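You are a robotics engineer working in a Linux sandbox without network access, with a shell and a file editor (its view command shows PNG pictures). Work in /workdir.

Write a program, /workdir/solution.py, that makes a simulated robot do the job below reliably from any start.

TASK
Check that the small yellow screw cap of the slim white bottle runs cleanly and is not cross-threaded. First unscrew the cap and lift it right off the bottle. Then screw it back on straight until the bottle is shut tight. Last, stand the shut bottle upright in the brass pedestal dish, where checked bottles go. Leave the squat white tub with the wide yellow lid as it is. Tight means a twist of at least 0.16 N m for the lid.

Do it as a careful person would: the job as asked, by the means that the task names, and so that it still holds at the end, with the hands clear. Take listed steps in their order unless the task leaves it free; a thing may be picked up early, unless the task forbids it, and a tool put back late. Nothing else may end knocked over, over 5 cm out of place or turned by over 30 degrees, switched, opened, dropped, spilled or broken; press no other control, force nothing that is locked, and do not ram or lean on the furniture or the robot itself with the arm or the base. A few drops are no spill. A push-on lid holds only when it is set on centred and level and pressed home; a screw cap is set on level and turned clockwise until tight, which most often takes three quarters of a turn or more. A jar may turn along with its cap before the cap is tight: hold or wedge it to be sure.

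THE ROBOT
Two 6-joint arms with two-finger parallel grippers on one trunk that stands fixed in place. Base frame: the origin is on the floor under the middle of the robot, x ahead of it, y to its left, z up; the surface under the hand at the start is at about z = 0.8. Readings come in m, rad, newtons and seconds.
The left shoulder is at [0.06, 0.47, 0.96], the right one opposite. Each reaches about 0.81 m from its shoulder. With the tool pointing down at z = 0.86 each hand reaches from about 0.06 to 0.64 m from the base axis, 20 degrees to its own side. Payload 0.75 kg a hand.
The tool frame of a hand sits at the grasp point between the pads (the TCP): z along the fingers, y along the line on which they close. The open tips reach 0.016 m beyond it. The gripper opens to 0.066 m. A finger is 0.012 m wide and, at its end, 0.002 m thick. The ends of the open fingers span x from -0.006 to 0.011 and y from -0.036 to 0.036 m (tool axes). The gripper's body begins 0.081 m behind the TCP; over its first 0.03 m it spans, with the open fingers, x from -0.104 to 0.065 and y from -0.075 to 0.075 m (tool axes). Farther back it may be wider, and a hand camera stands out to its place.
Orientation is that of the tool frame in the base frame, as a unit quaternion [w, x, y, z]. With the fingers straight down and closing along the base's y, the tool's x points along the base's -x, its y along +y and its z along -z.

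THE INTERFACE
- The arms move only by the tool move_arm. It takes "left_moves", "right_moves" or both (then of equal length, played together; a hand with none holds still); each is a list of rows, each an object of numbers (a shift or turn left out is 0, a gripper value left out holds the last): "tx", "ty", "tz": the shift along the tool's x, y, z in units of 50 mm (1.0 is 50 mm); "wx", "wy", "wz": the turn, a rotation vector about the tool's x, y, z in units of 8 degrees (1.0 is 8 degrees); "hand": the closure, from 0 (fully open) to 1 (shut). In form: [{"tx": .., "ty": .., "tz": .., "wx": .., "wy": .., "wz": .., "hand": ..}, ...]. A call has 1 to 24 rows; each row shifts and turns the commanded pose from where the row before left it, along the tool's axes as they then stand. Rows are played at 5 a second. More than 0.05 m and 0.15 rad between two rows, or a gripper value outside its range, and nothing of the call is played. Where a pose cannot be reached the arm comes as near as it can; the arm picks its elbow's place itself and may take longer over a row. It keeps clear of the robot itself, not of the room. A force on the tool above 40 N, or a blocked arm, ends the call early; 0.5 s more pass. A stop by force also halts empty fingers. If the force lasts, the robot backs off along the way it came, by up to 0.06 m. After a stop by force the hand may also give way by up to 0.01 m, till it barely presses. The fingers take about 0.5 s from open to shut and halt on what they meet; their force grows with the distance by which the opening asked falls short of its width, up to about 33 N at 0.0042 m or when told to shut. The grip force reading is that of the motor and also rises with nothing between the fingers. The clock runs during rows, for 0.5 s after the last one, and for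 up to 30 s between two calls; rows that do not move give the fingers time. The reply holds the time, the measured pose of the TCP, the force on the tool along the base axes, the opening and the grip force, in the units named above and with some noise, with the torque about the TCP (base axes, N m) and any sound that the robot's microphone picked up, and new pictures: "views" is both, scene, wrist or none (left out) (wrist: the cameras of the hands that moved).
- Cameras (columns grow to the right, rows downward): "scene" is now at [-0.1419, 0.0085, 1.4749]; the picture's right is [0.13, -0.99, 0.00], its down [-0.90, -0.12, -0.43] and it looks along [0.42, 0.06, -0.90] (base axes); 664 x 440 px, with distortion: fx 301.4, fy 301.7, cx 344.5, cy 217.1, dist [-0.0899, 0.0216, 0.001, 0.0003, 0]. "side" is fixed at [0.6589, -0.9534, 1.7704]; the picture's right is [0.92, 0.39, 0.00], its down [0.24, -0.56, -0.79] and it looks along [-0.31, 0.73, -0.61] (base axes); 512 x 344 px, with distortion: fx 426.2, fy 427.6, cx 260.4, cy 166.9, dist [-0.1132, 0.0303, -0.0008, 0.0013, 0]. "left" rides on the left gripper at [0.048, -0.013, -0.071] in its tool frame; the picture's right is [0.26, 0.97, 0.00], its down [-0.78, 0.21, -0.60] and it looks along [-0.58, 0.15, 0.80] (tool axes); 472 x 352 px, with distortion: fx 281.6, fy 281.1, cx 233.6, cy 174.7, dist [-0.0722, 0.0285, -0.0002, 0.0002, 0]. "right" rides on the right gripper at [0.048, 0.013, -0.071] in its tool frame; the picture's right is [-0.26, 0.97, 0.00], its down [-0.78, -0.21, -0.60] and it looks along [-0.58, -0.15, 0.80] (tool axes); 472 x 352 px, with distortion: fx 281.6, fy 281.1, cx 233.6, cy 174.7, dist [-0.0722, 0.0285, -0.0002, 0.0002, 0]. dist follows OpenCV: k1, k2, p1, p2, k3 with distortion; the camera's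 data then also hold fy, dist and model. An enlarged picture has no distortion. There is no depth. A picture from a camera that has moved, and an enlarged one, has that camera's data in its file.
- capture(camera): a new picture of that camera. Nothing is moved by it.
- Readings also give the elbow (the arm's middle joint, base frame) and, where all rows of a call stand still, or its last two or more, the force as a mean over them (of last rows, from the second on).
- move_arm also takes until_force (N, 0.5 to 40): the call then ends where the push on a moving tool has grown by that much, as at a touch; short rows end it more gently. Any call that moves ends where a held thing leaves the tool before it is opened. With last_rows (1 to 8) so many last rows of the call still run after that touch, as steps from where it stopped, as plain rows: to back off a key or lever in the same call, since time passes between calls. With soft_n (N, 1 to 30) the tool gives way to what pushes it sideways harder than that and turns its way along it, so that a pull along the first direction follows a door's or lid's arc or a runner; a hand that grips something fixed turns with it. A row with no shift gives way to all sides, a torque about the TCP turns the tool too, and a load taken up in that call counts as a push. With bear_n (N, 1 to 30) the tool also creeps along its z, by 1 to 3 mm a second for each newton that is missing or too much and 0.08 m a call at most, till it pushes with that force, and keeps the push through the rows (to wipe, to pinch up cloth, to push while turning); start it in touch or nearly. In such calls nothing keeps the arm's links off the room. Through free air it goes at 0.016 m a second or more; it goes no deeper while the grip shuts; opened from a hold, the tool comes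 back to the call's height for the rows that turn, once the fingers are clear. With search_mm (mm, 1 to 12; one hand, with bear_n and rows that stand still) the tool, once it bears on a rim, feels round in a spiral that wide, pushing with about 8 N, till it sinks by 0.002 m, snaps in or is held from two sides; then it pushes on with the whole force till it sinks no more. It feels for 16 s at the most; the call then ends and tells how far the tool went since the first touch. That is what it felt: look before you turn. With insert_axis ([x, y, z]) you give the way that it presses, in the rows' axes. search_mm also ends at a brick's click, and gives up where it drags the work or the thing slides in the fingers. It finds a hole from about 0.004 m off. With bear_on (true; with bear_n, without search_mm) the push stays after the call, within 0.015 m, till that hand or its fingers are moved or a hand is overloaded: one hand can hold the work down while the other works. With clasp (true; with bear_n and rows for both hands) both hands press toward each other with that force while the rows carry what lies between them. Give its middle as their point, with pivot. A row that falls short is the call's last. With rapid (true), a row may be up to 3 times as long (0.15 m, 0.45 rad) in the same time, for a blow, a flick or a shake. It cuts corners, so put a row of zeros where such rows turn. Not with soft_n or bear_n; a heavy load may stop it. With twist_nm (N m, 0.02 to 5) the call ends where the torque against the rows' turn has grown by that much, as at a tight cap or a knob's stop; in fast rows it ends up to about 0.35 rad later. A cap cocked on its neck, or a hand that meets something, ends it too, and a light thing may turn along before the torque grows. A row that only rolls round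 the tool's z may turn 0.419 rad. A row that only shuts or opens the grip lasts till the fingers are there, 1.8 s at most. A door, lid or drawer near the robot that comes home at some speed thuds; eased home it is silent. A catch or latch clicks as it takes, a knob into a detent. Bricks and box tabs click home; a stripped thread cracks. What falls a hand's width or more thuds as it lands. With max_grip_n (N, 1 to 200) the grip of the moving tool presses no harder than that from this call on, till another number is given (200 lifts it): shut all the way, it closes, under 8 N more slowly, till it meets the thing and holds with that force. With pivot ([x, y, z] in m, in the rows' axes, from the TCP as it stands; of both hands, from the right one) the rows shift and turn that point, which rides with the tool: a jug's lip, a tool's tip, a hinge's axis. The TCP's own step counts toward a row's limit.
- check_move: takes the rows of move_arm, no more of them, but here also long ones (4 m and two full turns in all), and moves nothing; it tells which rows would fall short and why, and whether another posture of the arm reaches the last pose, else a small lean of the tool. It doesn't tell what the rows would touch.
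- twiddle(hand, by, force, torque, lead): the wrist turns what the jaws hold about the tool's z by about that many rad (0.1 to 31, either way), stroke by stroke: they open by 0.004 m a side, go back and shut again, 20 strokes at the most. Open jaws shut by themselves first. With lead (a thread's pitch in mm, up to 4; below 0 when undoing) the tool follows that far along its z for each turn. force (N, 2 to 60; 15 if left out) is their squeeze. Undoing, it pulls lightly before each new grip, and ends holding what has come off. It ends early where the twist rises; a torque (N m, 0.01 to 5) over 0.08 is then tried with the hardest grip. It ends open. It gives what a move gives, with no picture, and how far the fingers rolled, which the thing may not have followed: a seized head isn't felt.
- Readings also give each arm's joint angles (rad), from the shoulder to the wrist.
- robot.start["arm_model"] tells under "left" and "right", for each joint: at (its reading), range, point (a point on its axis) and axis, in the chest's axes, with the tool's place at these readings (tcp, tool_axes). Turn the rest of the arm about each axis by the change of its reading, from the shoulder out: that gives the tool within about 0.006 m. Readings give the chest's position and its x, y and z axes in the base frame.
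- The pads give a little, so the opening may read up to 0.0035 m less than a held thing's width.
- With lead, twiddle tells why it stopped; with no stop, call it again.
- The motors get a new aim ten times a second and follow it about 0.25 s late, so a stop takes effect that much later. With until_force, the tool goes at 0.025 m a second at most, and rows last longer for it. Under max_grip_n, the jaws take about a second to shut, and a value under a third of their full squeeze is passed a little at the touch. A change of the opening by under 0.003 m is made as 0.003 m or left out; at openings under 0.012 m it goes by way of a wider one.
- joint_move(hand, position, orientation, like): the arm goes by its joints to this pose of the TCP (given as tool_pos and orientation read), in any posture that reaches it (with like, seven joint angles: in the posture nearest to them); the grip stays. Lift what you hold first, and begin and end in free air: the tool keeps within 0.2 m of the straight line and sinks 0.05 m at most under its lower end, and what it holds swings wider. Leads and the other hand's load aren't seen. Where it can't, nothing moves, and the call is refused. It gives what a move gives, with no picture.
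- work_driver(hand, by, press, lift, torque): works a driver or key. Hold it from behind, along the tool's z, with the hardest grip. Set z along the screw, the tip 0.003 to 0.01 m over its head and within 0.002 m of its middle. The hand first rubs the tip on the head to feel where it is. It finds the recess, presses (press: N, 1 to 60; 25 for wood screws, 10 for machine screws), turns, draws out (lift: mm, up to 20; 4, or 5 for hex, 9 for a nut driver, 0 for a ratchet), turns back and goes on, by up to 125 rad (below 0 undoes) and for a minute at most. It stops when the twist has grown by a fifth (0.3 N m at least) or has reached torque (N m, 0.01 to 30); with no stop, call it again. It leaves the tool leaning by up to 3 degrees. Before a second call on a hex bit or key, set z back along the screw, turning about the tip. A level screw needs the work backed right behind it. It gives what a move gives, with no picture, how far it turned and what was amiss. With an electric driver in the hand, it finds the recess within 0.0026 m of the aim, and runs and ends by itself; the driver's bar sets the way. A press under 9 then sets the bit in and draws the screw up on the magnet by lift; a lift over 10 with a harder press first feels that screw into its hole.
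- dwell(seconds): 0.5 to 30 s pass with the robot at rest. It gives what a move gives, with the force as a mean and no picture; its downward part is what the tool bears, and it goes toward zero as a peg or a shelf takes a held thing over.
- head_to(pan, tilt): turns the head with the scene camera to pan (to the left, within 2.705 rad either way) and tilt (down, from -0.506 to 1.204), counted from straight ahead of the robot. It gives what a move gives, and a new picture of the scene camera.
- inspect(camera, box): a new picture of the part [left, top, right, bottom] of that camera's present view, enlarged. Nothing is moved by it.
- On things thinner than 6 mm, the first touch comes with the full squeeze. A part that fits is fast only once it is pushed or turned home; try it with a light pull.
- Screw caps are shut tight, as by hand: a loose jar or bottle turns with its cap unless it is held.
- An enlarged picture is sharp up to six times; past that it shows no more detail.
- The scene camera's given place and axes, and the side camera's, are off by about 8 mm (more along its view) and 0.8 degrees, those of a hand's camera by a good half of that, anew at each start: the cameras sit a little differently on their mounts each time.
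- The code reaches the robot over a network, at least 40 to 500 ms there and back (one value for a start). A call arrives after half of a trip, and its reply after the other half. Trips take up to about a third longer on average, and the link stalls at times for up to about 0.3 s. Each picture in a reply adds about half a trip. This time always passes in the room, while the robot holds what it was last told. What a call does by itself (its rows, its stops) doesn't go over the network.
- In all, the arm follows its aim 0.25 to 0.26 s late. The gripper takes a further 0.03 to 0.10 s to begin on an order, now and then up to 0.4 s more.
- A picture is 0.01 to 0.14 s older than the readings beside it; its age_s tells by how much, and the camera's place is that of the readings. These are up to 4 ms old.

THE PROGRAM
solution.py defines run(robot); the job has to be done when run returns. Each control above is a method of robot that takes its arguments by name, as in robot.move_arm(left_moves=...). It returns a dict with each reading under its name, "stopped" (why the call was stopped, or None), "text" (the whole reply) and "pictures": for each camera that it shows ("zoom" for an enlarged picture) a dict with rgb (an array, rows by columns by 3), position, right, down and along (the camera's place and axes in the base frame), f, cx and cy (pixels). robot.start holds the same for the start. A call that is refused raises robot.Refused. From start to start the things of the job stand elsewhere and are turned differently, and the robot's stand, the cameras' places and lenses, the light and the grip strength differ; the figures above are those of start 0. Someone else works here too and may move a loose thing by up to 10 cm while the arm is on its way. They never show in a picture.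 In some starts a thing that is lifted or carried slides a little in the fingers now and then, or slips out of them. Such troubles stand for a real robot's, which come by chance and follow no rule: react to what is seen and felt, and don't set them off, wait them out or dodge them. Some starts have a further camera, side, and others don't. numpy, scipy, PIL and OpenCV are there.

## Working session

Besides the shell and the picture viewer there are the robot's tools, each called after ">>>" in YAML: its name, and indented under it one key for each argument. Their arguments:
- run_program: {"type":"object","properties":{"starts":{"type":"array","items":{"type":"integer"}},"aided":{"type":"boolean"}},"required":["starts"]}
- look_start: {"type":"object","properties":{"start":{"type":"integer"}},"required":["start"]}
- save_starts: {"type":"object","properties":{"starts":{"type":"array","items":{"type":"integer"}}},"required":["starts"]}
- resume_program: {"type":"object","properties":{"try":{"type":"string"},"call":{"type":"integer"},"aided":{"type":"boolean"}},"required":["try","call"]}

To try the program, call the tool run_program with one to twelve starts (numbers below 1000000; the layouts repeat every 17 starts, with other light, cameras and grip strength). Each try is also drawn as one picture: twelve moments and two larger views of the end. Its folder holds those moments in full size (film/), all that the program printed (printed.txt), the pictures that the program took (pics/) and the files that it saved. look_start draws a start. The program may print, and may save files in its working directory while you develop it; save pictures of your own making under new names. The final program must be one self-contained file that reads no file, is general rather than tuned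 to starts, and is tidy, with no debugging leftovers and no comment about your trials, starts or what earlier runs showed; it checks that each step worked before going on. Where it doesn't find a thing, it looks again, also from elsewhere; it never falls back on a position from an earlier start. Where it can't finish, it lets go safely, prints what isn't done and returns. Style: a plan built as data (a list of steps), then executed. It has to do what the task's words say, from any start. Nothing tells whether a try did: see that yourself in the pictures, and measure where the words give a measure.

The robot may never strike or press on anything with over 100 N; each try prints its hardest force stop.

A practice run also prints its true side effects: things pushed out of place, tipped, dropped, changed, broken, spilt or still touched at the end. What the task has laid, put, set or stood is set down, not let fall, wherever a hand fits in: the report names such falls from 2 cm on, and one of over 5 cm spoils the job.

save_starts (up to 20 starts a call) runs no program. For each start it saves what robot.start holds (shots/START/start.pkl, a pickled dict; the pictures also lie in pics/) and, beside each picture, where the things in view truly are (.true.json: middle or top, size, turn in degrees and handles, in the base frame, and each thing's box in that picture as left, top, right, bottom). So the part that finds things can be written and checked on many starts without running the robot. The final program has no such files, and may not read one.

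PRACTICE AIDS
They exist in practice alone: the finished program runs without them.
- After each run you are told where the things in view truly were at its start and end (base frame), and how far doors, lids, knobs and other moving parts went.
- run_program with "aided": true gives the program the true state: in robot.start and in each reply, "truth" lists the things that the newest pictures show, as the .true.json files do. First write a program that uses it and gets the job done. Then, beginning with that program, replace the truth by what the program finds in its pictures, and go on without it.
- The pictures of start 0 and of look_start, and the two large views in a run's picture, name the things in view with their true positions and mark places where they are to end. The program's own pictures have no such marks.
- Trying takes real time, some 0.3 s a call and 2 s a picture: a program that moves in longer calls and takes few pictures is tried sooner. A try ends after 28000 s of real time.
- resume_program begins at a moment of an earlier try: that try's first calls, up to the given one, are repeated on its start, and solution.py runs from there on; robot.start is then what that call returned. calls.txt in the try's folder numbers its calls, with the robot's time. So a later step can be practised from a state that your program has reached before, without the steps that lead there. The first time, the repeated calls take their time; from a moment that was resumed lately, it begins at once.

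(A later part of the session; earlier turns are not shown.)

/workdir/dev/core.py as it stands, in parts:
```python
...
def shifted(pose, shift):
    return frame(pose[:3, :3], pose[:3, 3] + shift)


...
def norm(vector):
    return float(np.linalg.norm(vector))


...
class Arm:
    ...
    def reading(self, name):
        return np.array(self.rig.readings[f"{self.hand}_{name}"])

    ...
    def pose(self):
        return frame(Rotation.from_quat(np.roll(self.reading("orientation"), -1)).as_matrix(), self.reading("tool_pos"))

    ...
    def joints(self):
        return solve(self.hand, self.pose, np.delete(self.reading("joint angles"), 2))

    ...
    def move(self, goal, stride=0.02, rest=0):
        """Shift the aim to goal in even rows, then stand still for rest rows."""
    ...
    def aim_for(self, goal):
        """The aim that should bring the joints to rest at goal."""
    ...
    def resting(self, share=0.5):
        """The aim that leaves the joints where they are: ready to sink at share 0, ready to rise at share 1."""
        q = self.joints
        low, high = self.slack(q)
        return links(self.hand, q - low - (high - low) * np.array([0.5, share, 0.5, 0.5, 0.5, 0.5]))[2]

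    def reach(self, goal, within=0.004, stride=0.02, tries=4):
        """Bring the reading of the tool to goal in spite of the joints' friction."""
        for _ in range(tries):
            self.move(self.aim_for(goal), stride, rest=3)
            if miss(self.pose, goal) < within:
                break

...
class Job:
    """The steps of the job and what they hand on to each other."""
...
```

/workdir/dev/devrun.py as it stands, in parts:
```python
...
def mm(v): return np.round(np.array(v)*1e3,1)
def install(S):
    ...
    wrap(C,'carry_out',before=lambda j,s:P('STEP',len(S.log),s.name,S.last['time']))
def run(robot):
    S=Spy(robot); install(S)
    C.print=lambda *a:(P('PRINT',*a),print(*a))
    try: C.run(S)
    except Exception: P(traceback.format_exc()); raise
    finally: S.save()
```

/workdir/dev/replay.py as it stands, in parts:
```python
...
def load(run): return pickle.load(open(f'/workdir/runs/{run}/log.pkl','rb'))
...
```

```bash
cd /workdir/runs/014_start0 && sed -n '/STEP.*unscrew/,$p' out.txt | grep -v 'fit.*\(TUB\)' | sed 's/ B (/ B(/; s/\[ */[/g' | cut -c1-215
```

```text
STEP 41 unscrew the cap 42.4
46   reach [-0.5 -0.7  0.3] l t 55.0 p [0.2947 0.1639 1.0153] dp [-2.7  2.4 -5. ] q6 -2.804 F [-8.2 11.7 -3.2] tw -0.03 w 0.046 0.0 B([0.288, 0.172, 0.867], 171.0, 0) C ([0.289, 0.172, 0.928], 171.0, 0)
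      fit 47 left BOTTLE d [2.9 -1.4 14.4] at [277.5 168.  802.2] tilt [2.6 1.2] [0.78 0.   0.91]
      fit 47 left BOTTLE d [-6.8  3.1 22.2] at [277.2 168.  802.2] tilt [2.8 1.2] [0.83 0.   0.91]
      fit 47 left BOTTLE d [-14.6   4.8   2.2] at [277.2 168.  802.3] tilt [2.8 1.2] [0.83 0.   0.91]
  plumb [287.6 172.3 801.8] skew [1.2 -2.8  0. ]
48   reach [0.4 -0.2  1.1] l t 57.8 p [0.288  0.1721 0.9679] dp [-0.4  0.3 -0.1] q6 -2.843 F [0.3 -1.8  6.1] tw -0.00 w 0.046 0.1 B([0.288, 0.172, 0.867], 171.0, 0) C ([0.289, 0.172, 0.928], 171.0, 0)
      fit 49 left BOTTLE d [0.9 -0.2  0.8] at [288.1 171.2 802.9] tilt [-0.3  0.1] [0.89 0.   0.98]
      fit 49 left BOTTLE d [9.  -5.2 -5.9] at [288.2 171.2 802.9] tilt [-0.3  0.1] [0.89 0.   0.98]
      fit 49 left BOTTLE d [0.2 -1.   1.1] at [288.2 171.2 802.9] tilt [-0.3  0.1] [0.89 0.   0.98]
  plumb [287.3 171.5 802.9] skew [1.3 -2.5 -0. ]
50   reach [-0.3 -1.1  0.3] l t 59.7 p [0.287  0.1704 0.9482] dp [0.6  0.8 -0.3] q6 -2.842 F [0.4 -0.6  5.4] tw -0.08 w 0.046 0.1 B([0.288, 0.172, 0.867], 171.0, 0) C ([0.289, 0.172, 0.928], 171.0, 0)
      fit 51 left BOTTLE d [-0.3 -0.2  0.3] at [287.5 171.3 802.9] tilt [-0.1  0.1] [0.89 0.   0.99]
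      fit 51 left BOTTLE d [-0.2 -0.2 -9.3] at [288.3 171.1 809.3] tilt [-2.8  0.8] [0.39 0.   0.35]
      fit 51 left BOTTLE d [0.1 -0.1  0.1] at [287.5 171.3 802.9] tilt [-0.1  0.1] [0.89 0.   0.99]
  plumb [287.2 171.4 802.9] skew [1.3 -2.4 -0. ]
55   reach [0.3 -0.8  1.3] l t 66.8 p [0.2875 0.1706 0.9372] dp [0.4  -0.1 -12.5] q6 -2.842 F [9.5 -11.7  -2.5] tw -0.01 w 0.046 0.0 B([0.288, 0.172, 0.867], 171.0, 0) C ([0.289, 0.172, 0.928], 171.0, 0)
57   grip l t 68.6 p [0.2875 0.1709 0.9374] dp [-1.6  2.4 -8.2] q6 -2.839 F [-6.5  7.4 -0.8] tw 0.03 w 0.0259 32.7 B([0.288, 0.172, 0.867], 171.0, 0) C ([0.288, 0.172, 0.928], 171.0, 0)
58     spin l t 70.3 p [0.2877 0.1711 0.9376] dp [-1.4  2.3 -8.4] q6 -2.348 F [-0.5  0.3 -0.7] tw -0.06 w 0.0259 33.2 B([0.288, 0.172, 0.867], 172.0, 0) C ([0.288, 0.172, 0.928], -161.0, 0)
59     spin l t 71.9 p [0.2879 0.1717 0.9377] dp [-1.4  2.6 -8.5] q6 -1.865 F [-2.8  4.2 -0.4] tw -0.09 w 0.0259 32.9 B([0.288, 0.172, 0.867], 172.0, 0) C ([0.288, 0.172, 0.928], -133.0, 0)
60     spin l t 73.5 p [0.2878 0.1722 0.938 ] dp [-1.7  2.5 -8.3] q6 -1.375 F [-3.2  3.4 -1.1] tw -0.06 w 0.0259 33.0 B([0.288, 0.172, 0.867], 172.0, 0) C ([0.288, 0.172, 0.929], -105.0, 0)
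61     spin l t 75.4 p [0.2874 0.1724 0.9387] dp [-2.   2.2 -7.9] q6 -0.884 F [-3.1  1.5 -0.7] tw -0.04 w 0.0259 33.2 B([0.288, 0.172, 0.867], 172.0, 0) C ([0.289, 0.172, 0.929], -77.0, 0)
62     spin l t 77.0 p [0.287  0.1723 0.939 ] dp [-2.   1.9 -8.3] q6 -0.394 F [-3.   2.1  0.4] tw -0.10 w 0.0259 33.0 B([0.288, 0.172, 0.867], 172.0, 1) C ([0.289, 0.172, 0.929], -49.0, 0)
63     spin l t 78.8 p [0.2865 0.1721 0.9392] dp [-2.1  1.8 -8.4] q6 0.100 F [-0.5  0.6  0.2] tw -0.07 w 0.0259 33.0 B([0.289, 0.172, 0.867], 172.0, 1) C ([0.289, 0.172, 0.929], -21.0, 0)
68   reach [0.9 -0.5  0.4] l t 88.5 p [0.2881 0.1709 0.9403] dp [-2.3  1.8 -4.3] q6 -2.844 F [-8.6 10.6 -2.5] tw 0.05 w 0.0419 0.0 B([0.288, 0.172, 0.867], 172.0, 0) C ([0.289, 0.172, 0.929], -20.0, 0)
      fit 69 left BOTTLE d [1.  -0.3  1.2] at [287.6 171.6 804.7] tilt [-0.1 -0.1] [0.71 0.   0.94]
      fit 69 left BOTTLE d [1.9  0.2 -1.4] at [288.9 171.  817.1] tilt [-2.5  0.8] [0.56 0.   0.36]
      fit 69 left BOTTLE d [0.3 -0.   1.7] at [287.6 171.6 804.7] tilt [-0.1 -0.1] [0.71 0.   0.94]
  plumb [287.4 171.2 804.7] skew [1.2 -2.3 -0. ]
71   reach [-0.1 -0.1  0.1] l t 91.9 p [0.2873 0.1711 0.9378] dp [-2.   3.1 -4.7] q6 -2.845 F [-6.4 10.5 -2.3] tw -0.01 w 0.0419 0.0 B([0.288, 0.172, 0.867], 172.0, 0) C ([0.289, 0.172, 0.929], -20.0, 0)
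73   grip l t 94.3 p [0.2878 0.1712 0.938 ] dp [-1.1  2.1 -8.2] q6 -2.848 F [-1.6  1.9 -0.5] tw 0.01 w 0.0264 33.0 B([0.288, 0.172, 0.867], 172.0, 0) C ([0.289, 0.172, 0.929], -20.0, 0)
74     spin l t 95.9 p [0.2881 0.1716 0.9381] dp [-1.4   2.6 -15.5] q6 -2.359 F [0.3  0.3 -5. ] tw -0.05 w 0.0264 33.2 B([0.288, 0.172, 0.867], 172.0, 0) C ([0.289, 0.172, 0.93], 8.0, 0)
75     spin l t 97.6 p [0.288  0.172  0.9385] dp [-1.8   2.6 -15.2] q6 -1.871 F [-3.3  3.9 -8.6] tw -0.09 w 0.0264 33.2 B([0.288, 0.172, 0.867], 172.0, 0) C ([0.289, 0.172, 0.93], 36.0, 0)
76     spin l t 99.2 p [0.2878 0.172  0.9392] dp [-1.9   2.1 -14.8] q6 -1.375 F [1.9 -4.3 -4.7] tw -0.07 w 0.0264 32.9 B([0.288, 0.172, 0.867], 172.0, 1) C ([0.289, 0.172, 0.93], 64.0, 1)
77     spin l t 100.8 p [0.2875 0.1722 0.9396] dp [-2.    2.3 -15.1] q6 -0.880 F [0.4 -1.2 -3.3] tw -0.02 w 0.0264 33.6 B([0.288, 0.172, 0.867], 172.0, 0) C ([0.289, 0.172, 0.931], 93.0, 1)
78     spin l t 102.6 p [0.2868 0.1726 0.9407] dp [-2.4   2.5 -14.4] q6 -0.382 F [-1.6  2.4 -7.3] tw -0.07 w 0.0264 32.8 B([0.288, 0.172, 0.867], 172.0, 0) C ([0.289, 0.172, 0.932], 121.0, 1)
79     spin l t 104.2 p [0.2863 0.1721 0.9412] dp [-2.2   1.6 -15. ] q6 0.112 F [3.6 -5.2 -5.7] tw -0.07 w 0.0264 32.7 B([0.288, 0.172, 0.867], 172.0, 0) C ([0.288, 0.172, 0.933], 150.0, 1)
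80     spin l t 105.8 p [0.2852 0.1717 0.942 ] dp [-2.8   1.7 -14.7] q6 0.606 F [3.3 -5.5 -5.7] tw -0.03 w 0.0264 33.3 B([0.288, 0.172, 0.867], 172.0, 0) C ([0.288, 0.172, 0.933], 178.0, 2)
81     spin l t 107.5 p [0.2849 0.1714 0.9423] dp [-1.9   1.7 -15.2] q6 1.097 F [2.1 -3.5 -5.6] tw -0.06 w 0.0264 33.2 B([0.288, 0.172, 0.867], 172.0, 0) C ([0.287, 0.172, 0.934], -154.0, 2)
82     spin l t 109.1 p [0.285  0.1718 0.9427] dp [-1.5   2.4 -15.1] q6 1.588 F [1.6 -2.4 -6.5] tw -0.05 w 0.0264 32.8 B([0.288, 0.172, 0.867], 172.0, 0) C ([0.287, 0.173, 0.934], -125.0, 2)
83     spin l t 110.8 p [0.285  0.1715 0.9432] dp [-1.6   1.7 -15. ] q6 2.087 F [1.1 -1.3 -7.1] tw -0.05 w 0.0264 32.7 B([0.288, 0.172, 0.867], 172.0, 0) C ([0.287, 0.173, 0.935], -97.0, 2)
84     spin l t 112.4 p [0.2856 0.1717 0.9437] dp [-1.    2.2 -15. ] q6 2.582 F [5.6 -6.6 -3.7] tw -0.01 w 0.0264 32.7 B([0.287, 0.172, 0.867], 172.0, 0) C ([0.287, 0.173, 0.935], -68.0, 2)
85     spin l t 113.5 p [0.2854 0.1716 0.944 ] dp [-1.8   1.9 -15.1] q6 2.788 F [1.9 -5.5 -6.1] tw -0.05 w 0.0264 33.3 B([0.287, 0.172, 0.867], 172.0, 0) C ([0.287, 0.173, 0.935], -57.0, 2)
STEP 85 lift the cap right off 113.5
86   reach [0.1  0.4 -0.3] l t 115.5 p [0.2855 0.172  0.9576] dp [-2.2   2.8 -16.7] q6 2.799 F [1.3 -0.8 -9.3] tw -0.01 w 0.0264 33.4 B([0.287, 0.172, 0.867], 172.0, 0) C ([0.287, 0.173, 0.949], -56.0, 2)
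87   reach [0.4 -0.3 -2.1] l t 118.5 p [0.2859 0.1717 1.0008] dp [-0.4   0.9 -18. ] q6 2.808 F [0.9 -1.4 -8.6] tw 0.03 w 0.0264 32.8 B([0.287, 0.172, 0.867], 172.0, 0) C ([0.287, 0.173, 0.992], -56.0, 2)
      fit 88 left CAP d [-0.2  0.4 -0. ] at [281.1 172.6 867.9] tilt [2.  -0.3] [0.96]
      fit 88 left OPEN_BOTTLE d [-1.1  0.1  0.4] at [286.4 171.3 803.3] tilt [-0.1  0.1] [0.84 0.86]
  neck [286.7 171.1 950.7]
STEP 88 set the cap back on straight 118.5
89   reach [1.1 -1.4 -0.3] l t 121.0 p [0.2878 0.1697 0.9704] dp [0.7 -0.6 -1.5] q6 2.802 F [0.9 -0.9  5.9] tw 0.06 w 0.0264 32.2 B([0.287, 0.172, 0.866], 172.0, 0) C ([0.289, 0.171, 0.961], -56.0, 2)
      fit 90 left CAP d [-0.1  0.4 -0.2] at [283.7 171.3 837.3] tilt [1.7 -0.5] [0.98]
      fit 90 left OPEN_BOTTLE d [0.1 -0.1 -0.4] at [286.3 171.4 802.9] tilt [-0.  -0.1] [0.79 0.67]
  neck [286.7 170.8 950.5]
96   probe True [-0.  -0.2 -4.3] l t 129.1 p [0.2867 0.1706 0.9462] dp [0.7  0.4 -1.3] q6 2.797 F [0.8 -0.5  6.4] tw -0.04 w 0.0264 33.2 B([0.287, 0.172, 0.866], 172.0, 0) C ([0.288, 0.172, 0.938], -56.0, 2)
STEP 100 screw the cap tight 134.0
101     spin l t 135.1 p [0.2893 0.1695 0.9392] dp [-1.4  1.7 -1. ] q6 2.654 F [-5.5  6.   5.7] tw 0.09 w 0.0264 33.1 B([0.289, 0.171, 0.867], 172.0, 1) C ([0.29, 0.171, 0.931], -64.0, 1)
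102     spin l t 136.1 p [0.2892 0.1695 0.9391] dp [-1.6  1.8 -1. ] q6 2.518 F [-2.8  4.3  8.7] tw 0.11 w 0.0264 33.6 B([0.289, 0.171, 0.867], 172.0, 1) C ([0.291, 0.171, 0.931], -72.0, 1)
103     spin l t 137.2 p [0.2892 0.1694 0.9391] dp [-1.5  1.7 -0.9] q6 2.374 F [-3.9  4.9  7.4] tw 0.04 w 0.0264 33.6 B([0.29, 0.171, 0.867], 172.0, 1) C ([0.291, 0.171, 0.93], -80.0, 1)
104     spin l t 138.2 p [0.2892 0.1694 0.939 ] dp [-1.5  1.8 -1. ] q6 2.229 F [-1.2  2.2  9.4] tw 0.03 w 0.0264 33.5 B([0.29, 0.171, 0.867], 172.0, 1) C ([0.291, 0.171, 0.93], -89.0, 1)
105     spin l t 139.3 p [0.2892 0.1694 0.9389] dp [-1.5  1.8 -1. ] q6 2.079 F [-1.3  0.5 11.7] tw 0.02 w 0.0264 32.7 B([0.29, 0.171, 0.867], 172.0, 1) C ([0.291, 0.171, 0.93], -97.0, 1)
106     spin l t 140.3 p [0.2892 0.1695 0.9388] dp [-1.5  1.9 -1. ] q6 1.936 F [-3.   1.  10.4] tw 0.02 w 0.0264 32.8 B([0.29, 0.171, 0.867], 172.0, 1) C ([0.291, 0.171, 0.93], -105.0, 1)
107     spin l t 141.4 p [0.2893 0.1695 0.9387] dp [-1.4  1.8 -1. ] q6 1.790 F [-5.9  6.6  6. ] tw 0.10 w 0.0264 33.0 B([0.29, 0.171, 0.867], 172.0, 1) C ([0.291, 0.171, 0.93], -114.0, 1)
108     spin l t 142.4 p [0.2893 0.1696 0.9386] dp [-1.5  1.9 -1. ] q6 1.648 F [-1.9  0.6 10.1] tw 0.04 w 0.0264 32.6 B([0.29, 0.171, 0.867], 172.0, 1) C ([0.291, 0.171, 0.93], -122.0, 1)
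109     spin l t 143.4 p [0.2893 0.1697 0.9385] dp [-1.5  1.9 -1. ] q6 1.499 F [-1.8  1.6 10. ] tw 0.01 w 0.0264 33.1 B([0.29, 0.171, 0.867], 172.0, 1) C ([0.291, 0.171, 0.93], -130.0, 1)
110     spin l t 144.5 p [0.2892 0.1698 0.9383] dp [-1.6  1.9 -1.1] q6 1.356 F [-1.5  1.1 10.5] tw 0.02 w 0.0264 33.0 B([0.29, 0.171, 0.867], 172.0, 1) C ([0.291, 0.171, 0.93], -138.0, 1)
111     spin l t 145.5 p [0.2892 0.1699 0.9382] dp [-1.5  1.9 -1. ] q6 1.213 F [-1.6  1.2 11.7] tw 0.06 w 0.0264 32.9 B([0.29, 0.171, 0.867], 172.0, 1) C ([0.291, 0.171, 0.93], -146.0, 1)
112     spin l t 146.6 p [0.2893 0.1702 0.9382] dp [-1.4  2.1 -0.9] q6 1.070 F [-2.   1.8 10.6] tw 0.06 w 0.0264 33.0 B([0.291, 0.171, 0.867], 172.0, 1) C ([0.291, 0.171, 0.93], -155.0, 1)
113     spin l t 147.6 p [0.2894 0.1704 0.9381] dp [-1.4  2.  -1. ] q6 0.921 F [-1.1 -0.7 11.4] tw 0.02 w 0.0264 32.7 B([0.291, 0.171, 0.867], 172.0, 1) C ([0.291, 0.171, 0.929], -163.0, 1)
114     spin l t 148.6 p [0.2894 0.1706 0.938 ] dp [-1.5  2.  -1. ] q6 0.779 F [-3.7  2.7  8.1] tw 0.08 w 0.0264 33.5 B([0.291, 0.171, 0.867], 172.0, 1) C ([0.291, 0.171, 0.929], -171.0, 1)
115     spin l t 149.7 p [0.2895 0.1707 0.9379] dp [-1.4  1.9 -1. ] q6 0.638 F [-3.3  2.6  8.5] tw 0.03 w 0.0264 32.4 B([0.291, 0.171, 0.867], 172.0, 1) C ([0.291, 0.171, 0.929], -179.0, 1)
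116     spin l t 150.7 p [0.2894 0.1707 0.9378] dp [-1.6  1.8 -1. ] q6 0.496 F [-5.3  5.4  5.8] tw 0.09 w 0.0264 33.1 B([0.291, 0.171, 0.867], 172.0, 1) C ([0.291, 0.171, 0.929], 172.0, 1)
117     spin l t 151.7 p [0.2895 0.1709 0.9377] dp [-1.4  2.  -1. ] q6 0.353 F [-2.4  1.7  8.1] tw 0.06 w 0.0264 32.8 B([0.291, 0.171, 0.867], 172.0, 1) C ([0.292, 0.171, 0.929], 164.0, 1)
118     spin l t 152.9 p [0.2897 0.171  0.9376] dp [-1.3  1.9 -1. ] q6 0.208 F [-2.3  2.7  7.6] tw 0.05 w 0.0264 33.0 B([0.291, 0.171, 0.867], 172.0, 1) C ([0.292, 0.171, 0.929], 156.0, 1)
119     spin l t 153.9 p [0.2898 0.1711 0.9375] dp [-1.4  1.9 -1. ] q6 0.064 F [-3.6  4.9  8. ] tw 0.09 w 0.0264 32.5 B([0.291, 0.171, 0.867], 172.0, 1) C ([0.292, 0.171, 0.929], 148.0, 1)
120     spin l t 154.9 p [0.2902 0.1712 0.9374] dp [-1.1  1.9 -1. ] q6 -0.082 F [-5.5  6.8  4.4] tw 0.10 w 0.0264 32.7 B([0.291, 0.171, 0.867], 172.0, 1) C ([0.292, 0.171, 0.929], 139.0, 1)
121     spin l t 156.1 p [0.2903 0.1713 0.9373] dp [-1.4  1.9 -1. ] q6 -0.228 F [-7.2  5.9  3.8] tw 0.02 w 0.0264 33.0 B([0.291, 0.171, 0.867], 172.0, 1) C ([0.292, 0.171, 0.929], 131.0, 1)
122     spin l t 157.1 p [0.2906 0.1714 0.9372] dp [-1.2  1.9 -1. ] q6 -0.378 F [-5.7  3.4  6.9] tw 0.03 w 0.0264 33.0 B([0.291, 0.171, 0.867], 172.0, 1) C ([0.292, 0.171, 0.929], 122.0, 1)
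123     spin l t 158.1 p [0.2907 0.1714 0.9371] dp [-1.4  1.8 -0.9] q6 -0.521 F [-10.3  10.7   2.4] tw 0.08 w 0.0264 32.7 B([0.291, 0.171, 0.867], 172.0, 1) C ([0.292, 0.171, 0.929], 114.0, 1)
124     spin l t 159.2 p [0.2909 0.1714 0.937 ] dp [-1.3  1.8 -1. ] q6 -0.665 F [-1.   1.7  9.3] tw 0.02 w 0.0264 33.2 B([0.291, 0.171, 0.867], 172.0, 1) C ([0.292, 0.171, 0.928], 106.0, 1)
125     spin l t 160.2 p [0.291  0.1714 0.9369] dp [-1.4  1.8 -1. ] q6 -0.809 F [-5.7  5.8  4.3] tw 0.09 w 0.0264 33.0 B([0.291, 0.171, 0.867], 172.0, 1) C ([0.292, 0.171, 0.928], 98.0, 1)
126     spin l t 161.2 p [0.2911 0.1714 0.9368] dp [-1.4  1.8 -0.9] q6 -0.954 F [-3.3  3.4  5.3] tw 0.02 w 0.0264 33.1 B([0.291, 0.171, 0.867], 172.0, 1) C ([0.292, 0.171, 0.928], 89.0, 1)
127     spin l t 162.3 p [0.2912 0.1714 0.9367] dp [-1.4  1.8 -0.9] q6 -1.101 F [-5.   4.9  4.4] tw 0.02 w 0.0264 33.5 B([0.291, 0.171, 0.867], 172.0, 1) C ([0.292, 0.171, 0.928], 81.0, 1)
128     spin l t 163.3 p [0.2915 0.1711 0.9366] dp [-1.2  1.5 -0.9] q6 -1.248 F [-3.8  2.7  5.4] tw 0.04 w 0.0264 32.5 B([0.291, 0.171, 0.867], 172.0, 1) C ([0.292, 0.171, 0.928], 72.0, 1)
129     spin l t 164.3 p [0.2916 0.1711 0.9365] dp [-1.4  1.8 -1. ] q6 -1.392 F [-8.8 10.7  2.2] tw 0.01 w 0.0264 33.2 B([0.291, 0.171, 0.867], 172.0, 1) C ([0.292, 0.171, 0.928], 64.0, 1)
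130     spin l t 165.4 p [0.2918 0.171  0.9365] dp [-1.3  1.7 -0.9] q6 -1.534 F [-5.2  4.1  4.5] tw 0.10 w 0.0264 33.0 B([0.291, 0.171, 0.867], 172.0, 1) C ([0.292, 0.171, 0.928], 56.0, 1)
131     spin l t 166.4 p [0.2919 0.1709 0.9364] dp [-1.4  1.7 -1. ] q6 -1.670 F [-9.9 10.   2.1] tw 0.21 w 0.0264 32.9 B([0.291, 0.171, 0.867], 172.0, 1) C ([0.292, 0.171, 0.928], 48.0, 1)
132     spin l t 167.2 p [0.292  0.1708 0.9363] dp [-1.4  1.7 -1. ] q6 -1.711 F [-9.2  9.   1.7] tw 0.30 w 0.0264 33.1 B([0.291, 0.171, 0.867], 172.0, 1) C ([0.292, 0.171, 0.928], 46.0, 1)
133     spin l t 168.2 p [0.2919 0.1711 0.9362] dp [-1.6  2.1 -1. ] q6 -1.748 F [-6.1  6.3  2.8] tw 0.29 w 0.0264 33.2 B([0.291, 0.171, 0.867], 172.0, 1) C ([0.292, 0.171, 0.928], 44.0, 1)
134     spin l t 169.0 p [0.2919 0.1711 0.9362] dp [-1.5  1.8 -0.9] q6 -1.785 F [-7.1  6.8  1.7] tw 0.31 w 0.0264 33.0 B([0.291, 0.171, 0.867], 172.0, 1) C ([0.292, 0.171, 0.928], 42.0, 1)
135     spin l t 169.9 p [0.292  0.1711 0.9362] dp [-1.4  1.8 -0.9] q6 -1.821 F [-1.4 -0.3  9. ] tw 0.29 w 0.0264 33.0 B([0.292, 0.171, 0.867], 172.0, 1) C ([0.292, 0.171, 0.928], 40.0, 1)
STEP 135 let go of the cap and the bottle 169.9
138   reach [1.4  0.  -0.5] l t 174.2 p [0.2945 0.1718 0.9812] dp [-1.    1.1 -16.5] q6 -1.811 F [0.  -1.5 -8.7] tw -0.03 w 0.066 0.0 B([0.29, 0.171, 0.867], 172.0, 1) C ([0.291, 0.172, 0.928], 41.0, 1)
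140   released l t 177.4 p [0.3045 0.4993 1.0941] dp [4.5 -0.7 -5.9] q6 -0.127 F [12.1  0.9  5.8] tw -0.04 w 0.066 0.0 B([0.29, 0.171, 0.867], 172.0, 1) C ([0.29, 0.172, 0.928], 41.0, 1)
143   reach [-0.2  0.3 -6.2] r t 182.0 p [0.2828 0.1217 0.8646] dp [-2.6  -2.5 -32.3] q6 -0.015 F [6.   17.5 -10.1] tw -0.01 w 0.0658 0.1 B([0.29, 0.171, 0.866], 172.0, 0) C ([0.29, 0.171, 0.928], 41.0, 0)
145   released r t 187.3 p [0.3049 -0.5002  1.0952] dp [4.9 -0.2 -4.8] q6 -0.127 F [14.  -0.8  7.1] tw -0.05 w 0.0658 0.1 B([0.29, 0.171, 0.866], 172.0, 0) C ([0.29, 0.171, 0.928], 41.0, 0)
STEP 145 stand the bottle in the dish 187.3
      fit 147 scene BOTTLE d [-52.2 -21.9  82.7] at [296.9 161.8 802.9] tilt [-0.6 -0.2] [0.85 0.   0.86]
      fit 147 scene BOTTLE d [13.2  3.5 -7.3] at [306.6 166.3 784.1] tilt [-8.6 -3.3] [0.61 0.   0.2 ]
      fit 147 scene BOTTLE d [0.9 -3.1  3.1] at [296.8 161.7 803.1] tilt [-0.6 -0.2] [0.84 0.   0.86]
  spot bottle True [0.299  0.1626 0.8   ] offset [4.6 -12.4   0. ]
      fit 148 scene DISH d [-4.5 -4.1  7.1] at [265.8 363.3 807.1] tilt [-0.   0.4] [1.   0.62]
  spot dish True [0.2703 0.3677 0.8   ] offset [4.6 -12.4   0. ]
  spot tub True [0.3349 -0.1292  0.8   ] offset [4.6 -12.4   0. ]
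  place None front 0.2212697921250227
GRASP left 60 0 0.064
151   reach [-0.2 -0.3  1.1] l t 195.2 p [0.2558 0.2176 0.9711] dp [-0.1 -0.3  1. ] q6 0.015 F [0.6 0.6 6.6] tw 0.04 w 0.066 0.0 B([0.29, 0.171, 0.866], 172.0, 0) C ([0.29, 0.171, 0.928], 41.0, 0)
      fit 152 scene BOTTLE d [-53.5 -22.1  82.9] at [297.7 162.3 801.5] tilt [-0.5 -0.2] [0.87 0.   0.8 ]
      fit 152 scene BOTTLE d [11.5  3.1 -7.8] at [305.8 166.2 782.1] tilt [-7.6 -3. ] [0.65 0.   0.2 ]
      fit 152 scene BOTTLE d [-2.1 -0.6  1.8] at [297.5 162.2 801.8] tilt [-0.6 -0.2] [0.87 0.   0.8 ]
  spot bottle True [0.2988 0.1627 0.8   ] offset [4.6 -12.4   0. ]
      fit 153 scene DISH d [-4.3 -3.6  6.2] at [266.1 363.6 806.2] tilt [-0.2  0.6] [1.   0.44]
  spot dish True [0.27   0.3674 0.8   ] offset [4.6 -12.4   0. ]
  spot tub True [0.3348 -0.1291  0.8   ] offset [4.6 -12.4   0. ]
      fit 155 left BOTTLE d [-7.3  8.6  9.5] at [286.2 170.1 802.2] tilt [0.8 0.8] [0.96 0.   0.99]
      fit 155 left BOTTLE d [6.6 -5.8  8.1] at [286.2 170.1 802.2] tilt [0.8 0.8] [0.96 0.   0.99]
      fit 155 left BOTTLE d [-11.9   8.4   2.2] at [286.1 170.2 802.2] tilt [0.8 0.8] [0.96 0.   0.99]
  plumb [288.5 172.5 802. ] skew [0.8 -0.8  0. ]
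156   reach [-2.  -1.   2.4] l t 198.1 p [0.2579 0.2062 0.9154] dp [-1.6  0.5  1. ] q6 0.075 F [0.5 1.3 6.4] tw 0.00 w 0.066 0.0 B([0.29, 0.171, 0.866], 172.0, 0) C ([0.29, 0.171, 0.928], 41.0, 0)
      fit 157 left BOTTLE d [-10.2  11.    4. ] at [290.6 173.7 801.6] tilt [-0.1 -0.2] [0.96 0.5  0.96]
      fit 157 left BOTTLE d [8.2 7.7 0.4] at [290.6 173.7 801.6] tilt [-0.1 -0.2] [0.94 0.5  0.96]
      fit 157 left BOTTLE d [2.   1.  -0.4] at [290.6 173.7 801.6] tilt [-0.1 -0.2] [0.94 0.5  0.96]
  plumb [290.5 173.3 801.7] skew [0.6 -0.7  0. ]
158   reach [3.2 1.  1.9] l t 200.3 p [0.2651 0.209  0.8676] dp [1.2 0.9 0.5] q6 0.002 F [1.6 -0.3  7.6] tw 0.01 w 0.066 0.0 B([0.29, 0.171, 0.866], 172.0, 0) C ([0.29, 0.171, 0.928], 41.0, 0)
      fit 159 left BOTTLE d [-7.1 10.7  1.5] at [292.  173.7 801.4] tilt [0.1 -0.5] [0.96 0.79 0.75]
      fit 159 left BOTTLE d [15.4 -1.8 -1.9] at [307.1 150.3 799.7] tilt [-0.   0.4] [0.55 0.   0.25]
      fit 159 left BOTTLE d [1.6 -0.  -0.3] at [292.  173.7 801.4] tilt [0.  -0.4] [0.96 0.79 0.75]
  plumb [292.1 173.2 801.8] skew [0.1 -0.8  0. ]
160   reach [-1.  -0.7  0.8] l t 202.8 p [0.2899 0.174  0.8666] dp [-2.3  3.6 -3.3] q6 0.040 F [-7.9  9.8  1.2] tw -0.03 w 0.066 0.0 B([0.29, 0.171, 0.866], 172.0, 0) C ([0.29, 0.171, 0.928], 41.0, 0)
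161   grip l t 205.1 p [0.2899 0.1735 0.8665] dp [-2.3  3.1 -3.4] q6 0.067 F [-5.7  6.2  1.3] tw -0.05 w 0.0463 9.4 B([0.289, 0.17, 0.867], 172.0, 0) C ([0.289, 0.17, 0.928], 41.0, 0)
163   grip l t 207.2 p [0.2898 0.1736 0.8664] dp [-1.9  2.5 -4.3] q6 0.082 F [-2.   5.1 -0.3] tw 0.08 w 0.0459 32.9 B([0.289, 0.17, 0.867], 172.0, 0) C ([0.289, 0.17, 0.928], 41.0, 0)
165   reach [0.2 0.5 0.8] l t 211.9 p [0.29   0.1741 0.9672] dp [-1.7   3.8 -18. ] q6 0.052 F [1.8  -0.6 -10.7] tw 0.14 w 0.0459 32.5 B([0.291, 0.171, 0.967], 173.0, 1) C ([0.29, 0.171, 1.028], 42.0, 1)
      fit 166 scene DISH d [-4.2 -3.8  7.1] at [259.1 373.8 807.1] tilt [-0.   0.4] [1.   0.62]
  spot dish True [0.2636 0.3781 0.8   ] offset [-2.1 -1.9  0. ]
169   reach [0.1 0.9 0.4] l t 218.5 p [0.2614 0.3783 0.9668] dp [-5.   1.5 -7. ] q6 0.057 F [-4.8  0.  -5.5] tw -0.01 w 0.0458 32.0 B([0.264, 0.379, 0.96], -157.0, 1) C ([0.263, 0.378, 1.021], 71.0, 1)
      fit 170 scene DISH d [-3.7 -3.4  5.9] at [259.7 374.3 805.9] tilt [0.3 0.5] [1.   0.55]
  spot dish True [0.2634 0.3779 0.8   ] offset [-2.1 -1.9  0. ]
      fit 171 scene BOTTLE d [-54.3 -50.   65.2] at [263.8 378.1 901. ] tilt [-2.  -1.1] [0.83 0.   0.58]
      fit 171 scene BOTTLE d [2.6   9.6 -12.2] at [311.9 425.9 823.1] tilt [4.6 -3.5] [0.37 0.   0.37]
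      fit 171 scene BOTTLE d [-1.8 -1.   0.5] at [264.1 378.3 900.6] tilt [-2. -1.] [0.82 0.   0.58]
  off [-1.2 -1.  -0. ] true [-2.   -3. -122.]
172   reach [0.  -0.7  0.1] l t 220.5 p [0.2601 0.3758 0.9665] dp [-0.8 -0.1 -3.9] q6 0.061 F [10.  -5.7  0.7] tw -0.01 w 0.0458 31.6 B([0.263, 0.376, 0.96], -158.0, 1) C ([0.262, 0.376, 1.021], 71.0, 1)
      fit 173 scene DISH d [-4.5 -4.2  7.7] at [257.7 372.7 807.7] tilt [0.2 0.5] [1.   0.59]
  spot dish True [0.2626 0.3774 0.8   ] offset [-3.2 -2.7  0. ]
      fit 174 scene BOTTLE d [-52.7 -48.2  63.6] at [262.4 375.9 898.4] tilt [-1.7 -0.8] [0.77 0.   0.61]
      fit 174 scene BOTTLE d [-55.  -37.5  68.8] at [260.6 374.3 902.1] tilt [-3.9 -2.7] [0.77 0.   0.32]
      fit 174 scene BOTTLE d [-2.3 -2.4 -1.2] at [262.1 375.7 898.8] tilt [-1.7 -0.8] [0.76 0.   0.61]
  off [1.5  2.7 -0. ] true [-1.    0. -122.]
175   reach [-0.9 -0.3  1.3] l t 222.7 p [0.2607 0.3789 0.9437] dp [-2.3 -1.2  0. ] q6 0.084 F [-2.2  0.6  7. ] tw 0.06 w 0.0458 31.7 B([0.263, 0.379, 0.938], -157.0, 2) C ([0.262, 0.378, 0.999], 71.0, 2)
      fit 176 scene DISH d [-3.1 -2.9  4.6] at [260.5 376.6 804.7] tilt [0.5 0.6] [1.   0.58]
  spot dish True [0.2634 0.3794 0.8   ] offset [-1.9 -0.2  0. ]
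      fit 177 scene BOTTLE d [-51.8 -49.   66.4] at [266.1 382.3 874.4] tilt [-2.3 -0.8] [0.75 0.   0.51]
      fit 177 scene BOTTLE d [30.   34.4 -50.1] at [341.2 451.1 755.4] tilt [0.8 -0.6] [0.5  0.   0.26]
      fit 177 scene BOTTLE d [-0.7  1.3 -1.3] at [265.9 382.1 874.8] tilt [-2.3 -0.8] [0.74 0.   0.49]
  off [-1.5 -1.7 -0. ] true [-1.   -3. -100.]
178   reach [0.1  1.3 -1.2] l t 224.7 p [0.2602 0.3788 0.9412] dp [-4.   0.9 -4.4] q6 0.059 F [-8.8  1.1 -4.7] tw -0.02 w 0.0458 32.3 B([0.263, 0.379, 0.935], -158.0, 1) C ([0.262, 0.378, 0.996], 71.0, 1)
179   reach [-1.3 -0.3 -0.4] l t 226.3 p [0.2588 0.3772 0.934 ] dp [-1.8  0.2  0.4] q6 0.090 F [-0.2  2.6  5.5] tw 0.05 w 0.0458 31.5 B([0.261, 0.377, 0.928], -158.0, 1) C ([0.261, 0.376, 0.989], 71.0, 1)
183   touch 10.9 l t 230.9 p [0.2635 0.375  0.9335] dp [-2.2  0.8 -3.7] q6 0.096 F [-2.5  2.7 -0.1] tw 0.05 w 0.0458 31.6 B([0.266, 0.374, 0.927], -158.0, 1) C ([0.265, 0.373, 0.989], 70.0, 1)
      fit 184 scene DISH d [-2.2 -5.8  9.5] at [258.9 372.1 809.5] tilt [1.7 0.5] [1.   0.56]
  spot dish True [0.265  0.3779 0.8   ] offset [-3.  -1.5  0. ]
      fit 185 scene BOTTLE d [-54.6 -50.1  74.1] at [267.1 376.9 864.4] tilt [-1.5 -1.2] [0.75 0.   0.59]
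      fit 185 scene BOTTLE d [-1.1 10.8 -8.6] at [265.6 374.5 847.8] tilt [-3.4 -1.7] [0.49 0.   0.25]
      fit 185 scene BOTTLE d [2.9 -2.7  8.5] at [267.  376.8 864.6] tilt [-1.5 -1.2] [0.75 0.   0.59]
  off [-8.5 -5.1 -0. ] true [-1.   1. -89.]
186   reach [-1.2  0.9 -0.7] l t 232.9 p [0.2503 0.3733 0.9417] dp [-4.   3.6 -9.1] q6 0.050 F [6.1  -2.  -11.6] tw -0.01 w 0.0458 31.9 B([0.253, 0.373, 0.935], -160.0, 2) C ([0.254, 0.371, 0.997], 68.0, 2)
187   reach [-0.3  0.1  2.7] l t 234.5 p [0.2512 0.3725 0.9371] dp [-0.5  1.7  1.5] q6 0.085 F [-2.6  4.6 10. ] tw -0.01 w 0.0458 31.9 B([0.254, 0.372, 0.931], -160.0, 1) C ([0.254, 0.371, 0.992], 69.0, 1)
192   touch 12.7 l t 240.3 p [0.2567 0.3706 0.935 ] dp [-2.2  1.5 -4.1] q6 0.095 F [2.1  0.8 -7.2] tw -0.07 w 0.0458 31.3 B([0.26, 0.37, 0.929], -160.0, 3) C ([0.262, 0.367, 0.99], 68.0, 3)
      fit 193 scene DISH d [-5.9 -4.5  7.9] at [247.6 368.1 807.9] tilt [0.5 0.6] [1.  0.5]
  spot dish True [0.2526 0.3729 0.8   ] offset [-14.1  -6.3   0. ]
      fit 194 scene BOTTLE d [-57.8 -52.6  81.2] at [245.8 369.  866.6] tilt [1.7 -2.6] [0.75 0.   0.96]
      fit 194 scene BOTTLE d [-23.8  -7.4  21.2] at [283.8 402.7 806.8] tilt [-1.7 -5. ] [0.54 0.   0.34]
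      fit 194 scene BOTTLE d [-6.  -7.2 10.5] at [245.8 369.  866.6] tilt [1.7 -2.6] [0.75 0.   0.95]
  off [-1.2 -3.6 -0. ] true [3.   5. -91.]
197   reach [-0.4 -1.5  0.5] l t 244.9 p [0.2342 0.3791 0.9735] dp [-2.4  0.3 -7.9] q6 0.125 F [6.1  0.1 -8. ] tw 0.03 w 0.0658 0.1 B([0.268, 0.376, 0.926], -158.0, 9) C ([0.277, 0.379, 0.987], 70.0, 9)
199   released l t 247.7 p [0.298  0.4987 1.0965] dp [-2.  -1.3 -3.5] q6 -0.122 F [-9.  -1.9 -8.4] tw 0.02 w 0.0658 0.1 B([0.268, 0.376, 0.926], -158.0, 9) C ([0.277, 0.379, 0.987], 70.0, 9)
      fit 200 scene DISH d [-4.2 -4.1  7.1] at [248.1 364.9 807.1] tilt [0.4 0.6] [1.   0.57]
  spot dish True [0.2526 0.3693 0.8   ] offset [-14.1  -9.8   0. ]
      fit 201 scene BOTTLE d [-59.4 -52.6  71.5] at [245.8 365.8 865.5] tilt [7.7 2. ] [0.96 0.   0.96]
      fit 201 scene BOTTLE d [-45.7 -26.4  60.6] at [265.6 381.9 854. ] tilt [2.6 -1.6] [0.41 0.   0.99]
      fit 201 scene BOTTLE d [-4.2 -6.1  7. ] at [249.6 369.1 863.3] tilt [-1. -5.] [0.84 0.   0.18]
PRINT Done: the cap was off, is back on tight, and the bottle stands in the dish.
```

View /workdir/runs/014_start0/film.png

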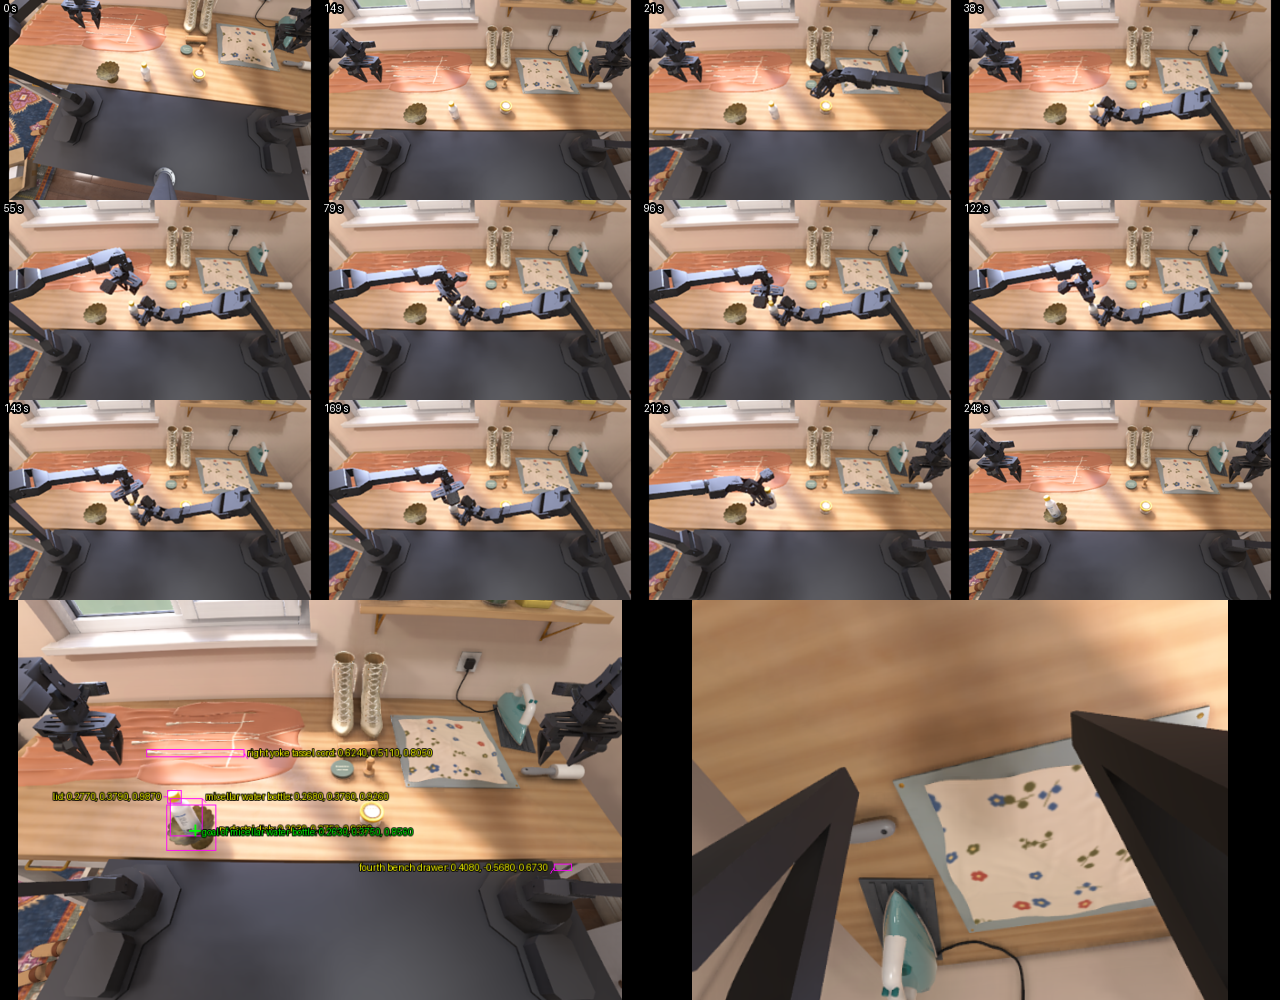

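```bash
cd /workdir/dev && cat > spy.py <<'E'
"""dev only: wraps robot, logs every call; can serve the first calls from an earlier log"""
import numpy as np, pickle, time, glob
np.set_printoptions(precision=4,suppress=True,linewidth=200)
_f=None; MUTE=[False]
def P(*a):
    global _f
    if MUTE[0]: return
    if _f is None: _f=open('out.txt','w')
    print(' '.join(map(str,a)).replace('[ ','[').replace('  ',' ') if not str(a[0]).startswith('Trace') else a[0],file=_f,flush=True)
def truth(r,name):
    for t in r.get('truth') or []:
        if name in t['name'] and 'centre' in t and (name!='lid' or t['size'][0]<.04) and not t['name'].startswith('goal') and (name!='bottle' or 'micellar' in t['name']): return t
class Takeover(BaseException): pass
class Spy:
    def __init__(s,robot,prefix=None,takeover=False):
        s._r=robot; s.start=robot.start; s.Refused=robot.Refused; s.log=[]; s.tag=''; s.T={}; s.prefix=[]; s.takeover=takeover
        if prefix:
            d=glob.glob(f'/workdir/runs/{prefix[0]}*')[0]
            s.prefix=pickle.load(open(d+'/log.pkl','rb'))[:prefix[1]]
            try: s.start=pickle.load(open(d+'/start.pkl','rb'))
            except OSError: s.start=pickle.load(open('/workdir/shots/%s/start.pkl'%d.split('start')[1],'rb'))
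            MUTE[0]=True
        s.last=s.start; s._t(s.start)
    def _t(s,r):
        for n in ('bottle','lid','dish'):
            t=truth(r,n)
            if t: s.T[n]=t
    def __getattr__(s,name):
        def g(**kw):
            n=len(s.log)
            if n<len(s.prefix):
                assert s.prefix[n]['call']==name,(n,name,s.prefix[n]['call'])
                r=s.prefix[n]['r']
                if n==len(s.prefix)-1:
                    MUTE[0]=False
                    if 'left_tool_pos' in r and 'left_tool_pos' in s._r.start: r=dict(s._r.start,text=r['text'],stopped=r['stopped'])
            else:
                if s.takeover: s.takeover=False; raise Takeover()
                r=getattr(s._r,name)(**kw)
            s._t(r)
            if 'left_tool_pos' in r: s.last=r
            s.log.append(dict(call=name,kw=kw,tag=s.tag,r=r,last={k:v for k,v in s.last.items() if k!='pictures'},T=dict(s.T)))
            x=[l for l in r['text'].split('\n') if l and not any(l.startswith(k) for k in('left_','right_','time','chest','head','left joints','right joints'))]
            if x and name not in('inspect','capture'): P('     >>',len(s.log),name,x)
            return r
        return g
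    def save(s): pickle.dump(s.log,open('log.pkl','wb')); pickle.dump(s.start,open('start.pkl','wb'))
    def st(s,arm,tag=''):
        m=lambda v:'(%s)'%' '.join('%g'%round(a*1e3,1) for a in v)
        f=lambda t: t and '%s y%d t%d'%(m(t['centre']),t['yaw'],t['tilt'])
        P(len(s.log),tag,arm.hand[0],'t%.0f'%s.last['time'],'p',m(arm.pose[:3,3]),'dp',m(arm.pose[:3,3]-arm.aim[:3,3]),'q6 %.2f'%arm.joints[5],'tw %.2f'%arm.twist,'w%.1f'%(arm.width*1e3),'B',f(s.T.get('bottle')),'C',f(s.T.get('lid')))
E
python3 - <<'E'
p='devrun.py'; s=open(p).read()
a=s.index("def run(robot):")
s=s[:a]+'''def run(robot,prefix=None,exp=None):
    S=Spy(robot,prefix,exp is not None); install(S)
    C.print=lambda *a:(P('PRINT',*a),print(*a))
    jobs=[]; init=C.Job.__init__
    def ini(j,r): jobs.append(j); init(j,r)
    C.Job.__init__=ini
    try:
        try: C.run(S)
        except Takeover: exp(jobs[0],S)
    except Exception: P(traceback.format_exc()); raise
    finally: S.save()
'''
open(p,'w').write(s)
E
cat > ../solution.py <<'E'
import sys; sys.path.insert(0,'/workdir/dev')
import devrun, core as C, numpy as np
from spy import P
from devrun import mm
def exp(j,S):
    arm=j.holder
    def T():
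        S.capture(camera='scene'); b,c,d=(S.T[k] for k in('bottle','lid','dish'))
        ax=np.array(c['centre'])-b['centre']; ax/=C.norm(ax)
        return np.array(b['centre'])-.0665*ax,np.array(d['centre']),b['tilt'],d['tilt']
    arm.aim=arm.resting() if 0 else arm.aim
    arm.move(arm.aim)
    for off in [(0,0),(.003,0),(0,.006),(-.01,0)]:
        f,d,_,_=T(); goal=C.shifted(arm.pose,np.r_[d[:2]+off-f[:2],.87-f[2]]); arm.reach(goal,within=.001)
        f,d,_,_=T(); goal=C.shifted(arm.pose,np.r_[d[:2]+off-f[:2],.87-f[2]])
        for dz in np.arange(.002,.0181,.002):
            arm.move(arm.aim_for(C.shifted(goal,-dz*C.UP)),rest=2)
            f,d,t,td=T(); P(off,len(S.log),'dz',mm(dz),'err',mm(arm.pose[:3,3]-goal[:3,3]+dz*C.UP),'foot-dish',mm(f-d-[0,0,.018]),'dish',mm(d),t,td,arm.reading('ft_force'))
        S.inspect(camera='left',box=[0,0,472,352])
        arm.reach(goal,within=.002)
def run(robot): devrun.run(robot,('014',177),exp)
E
```

```text
(no output)
```

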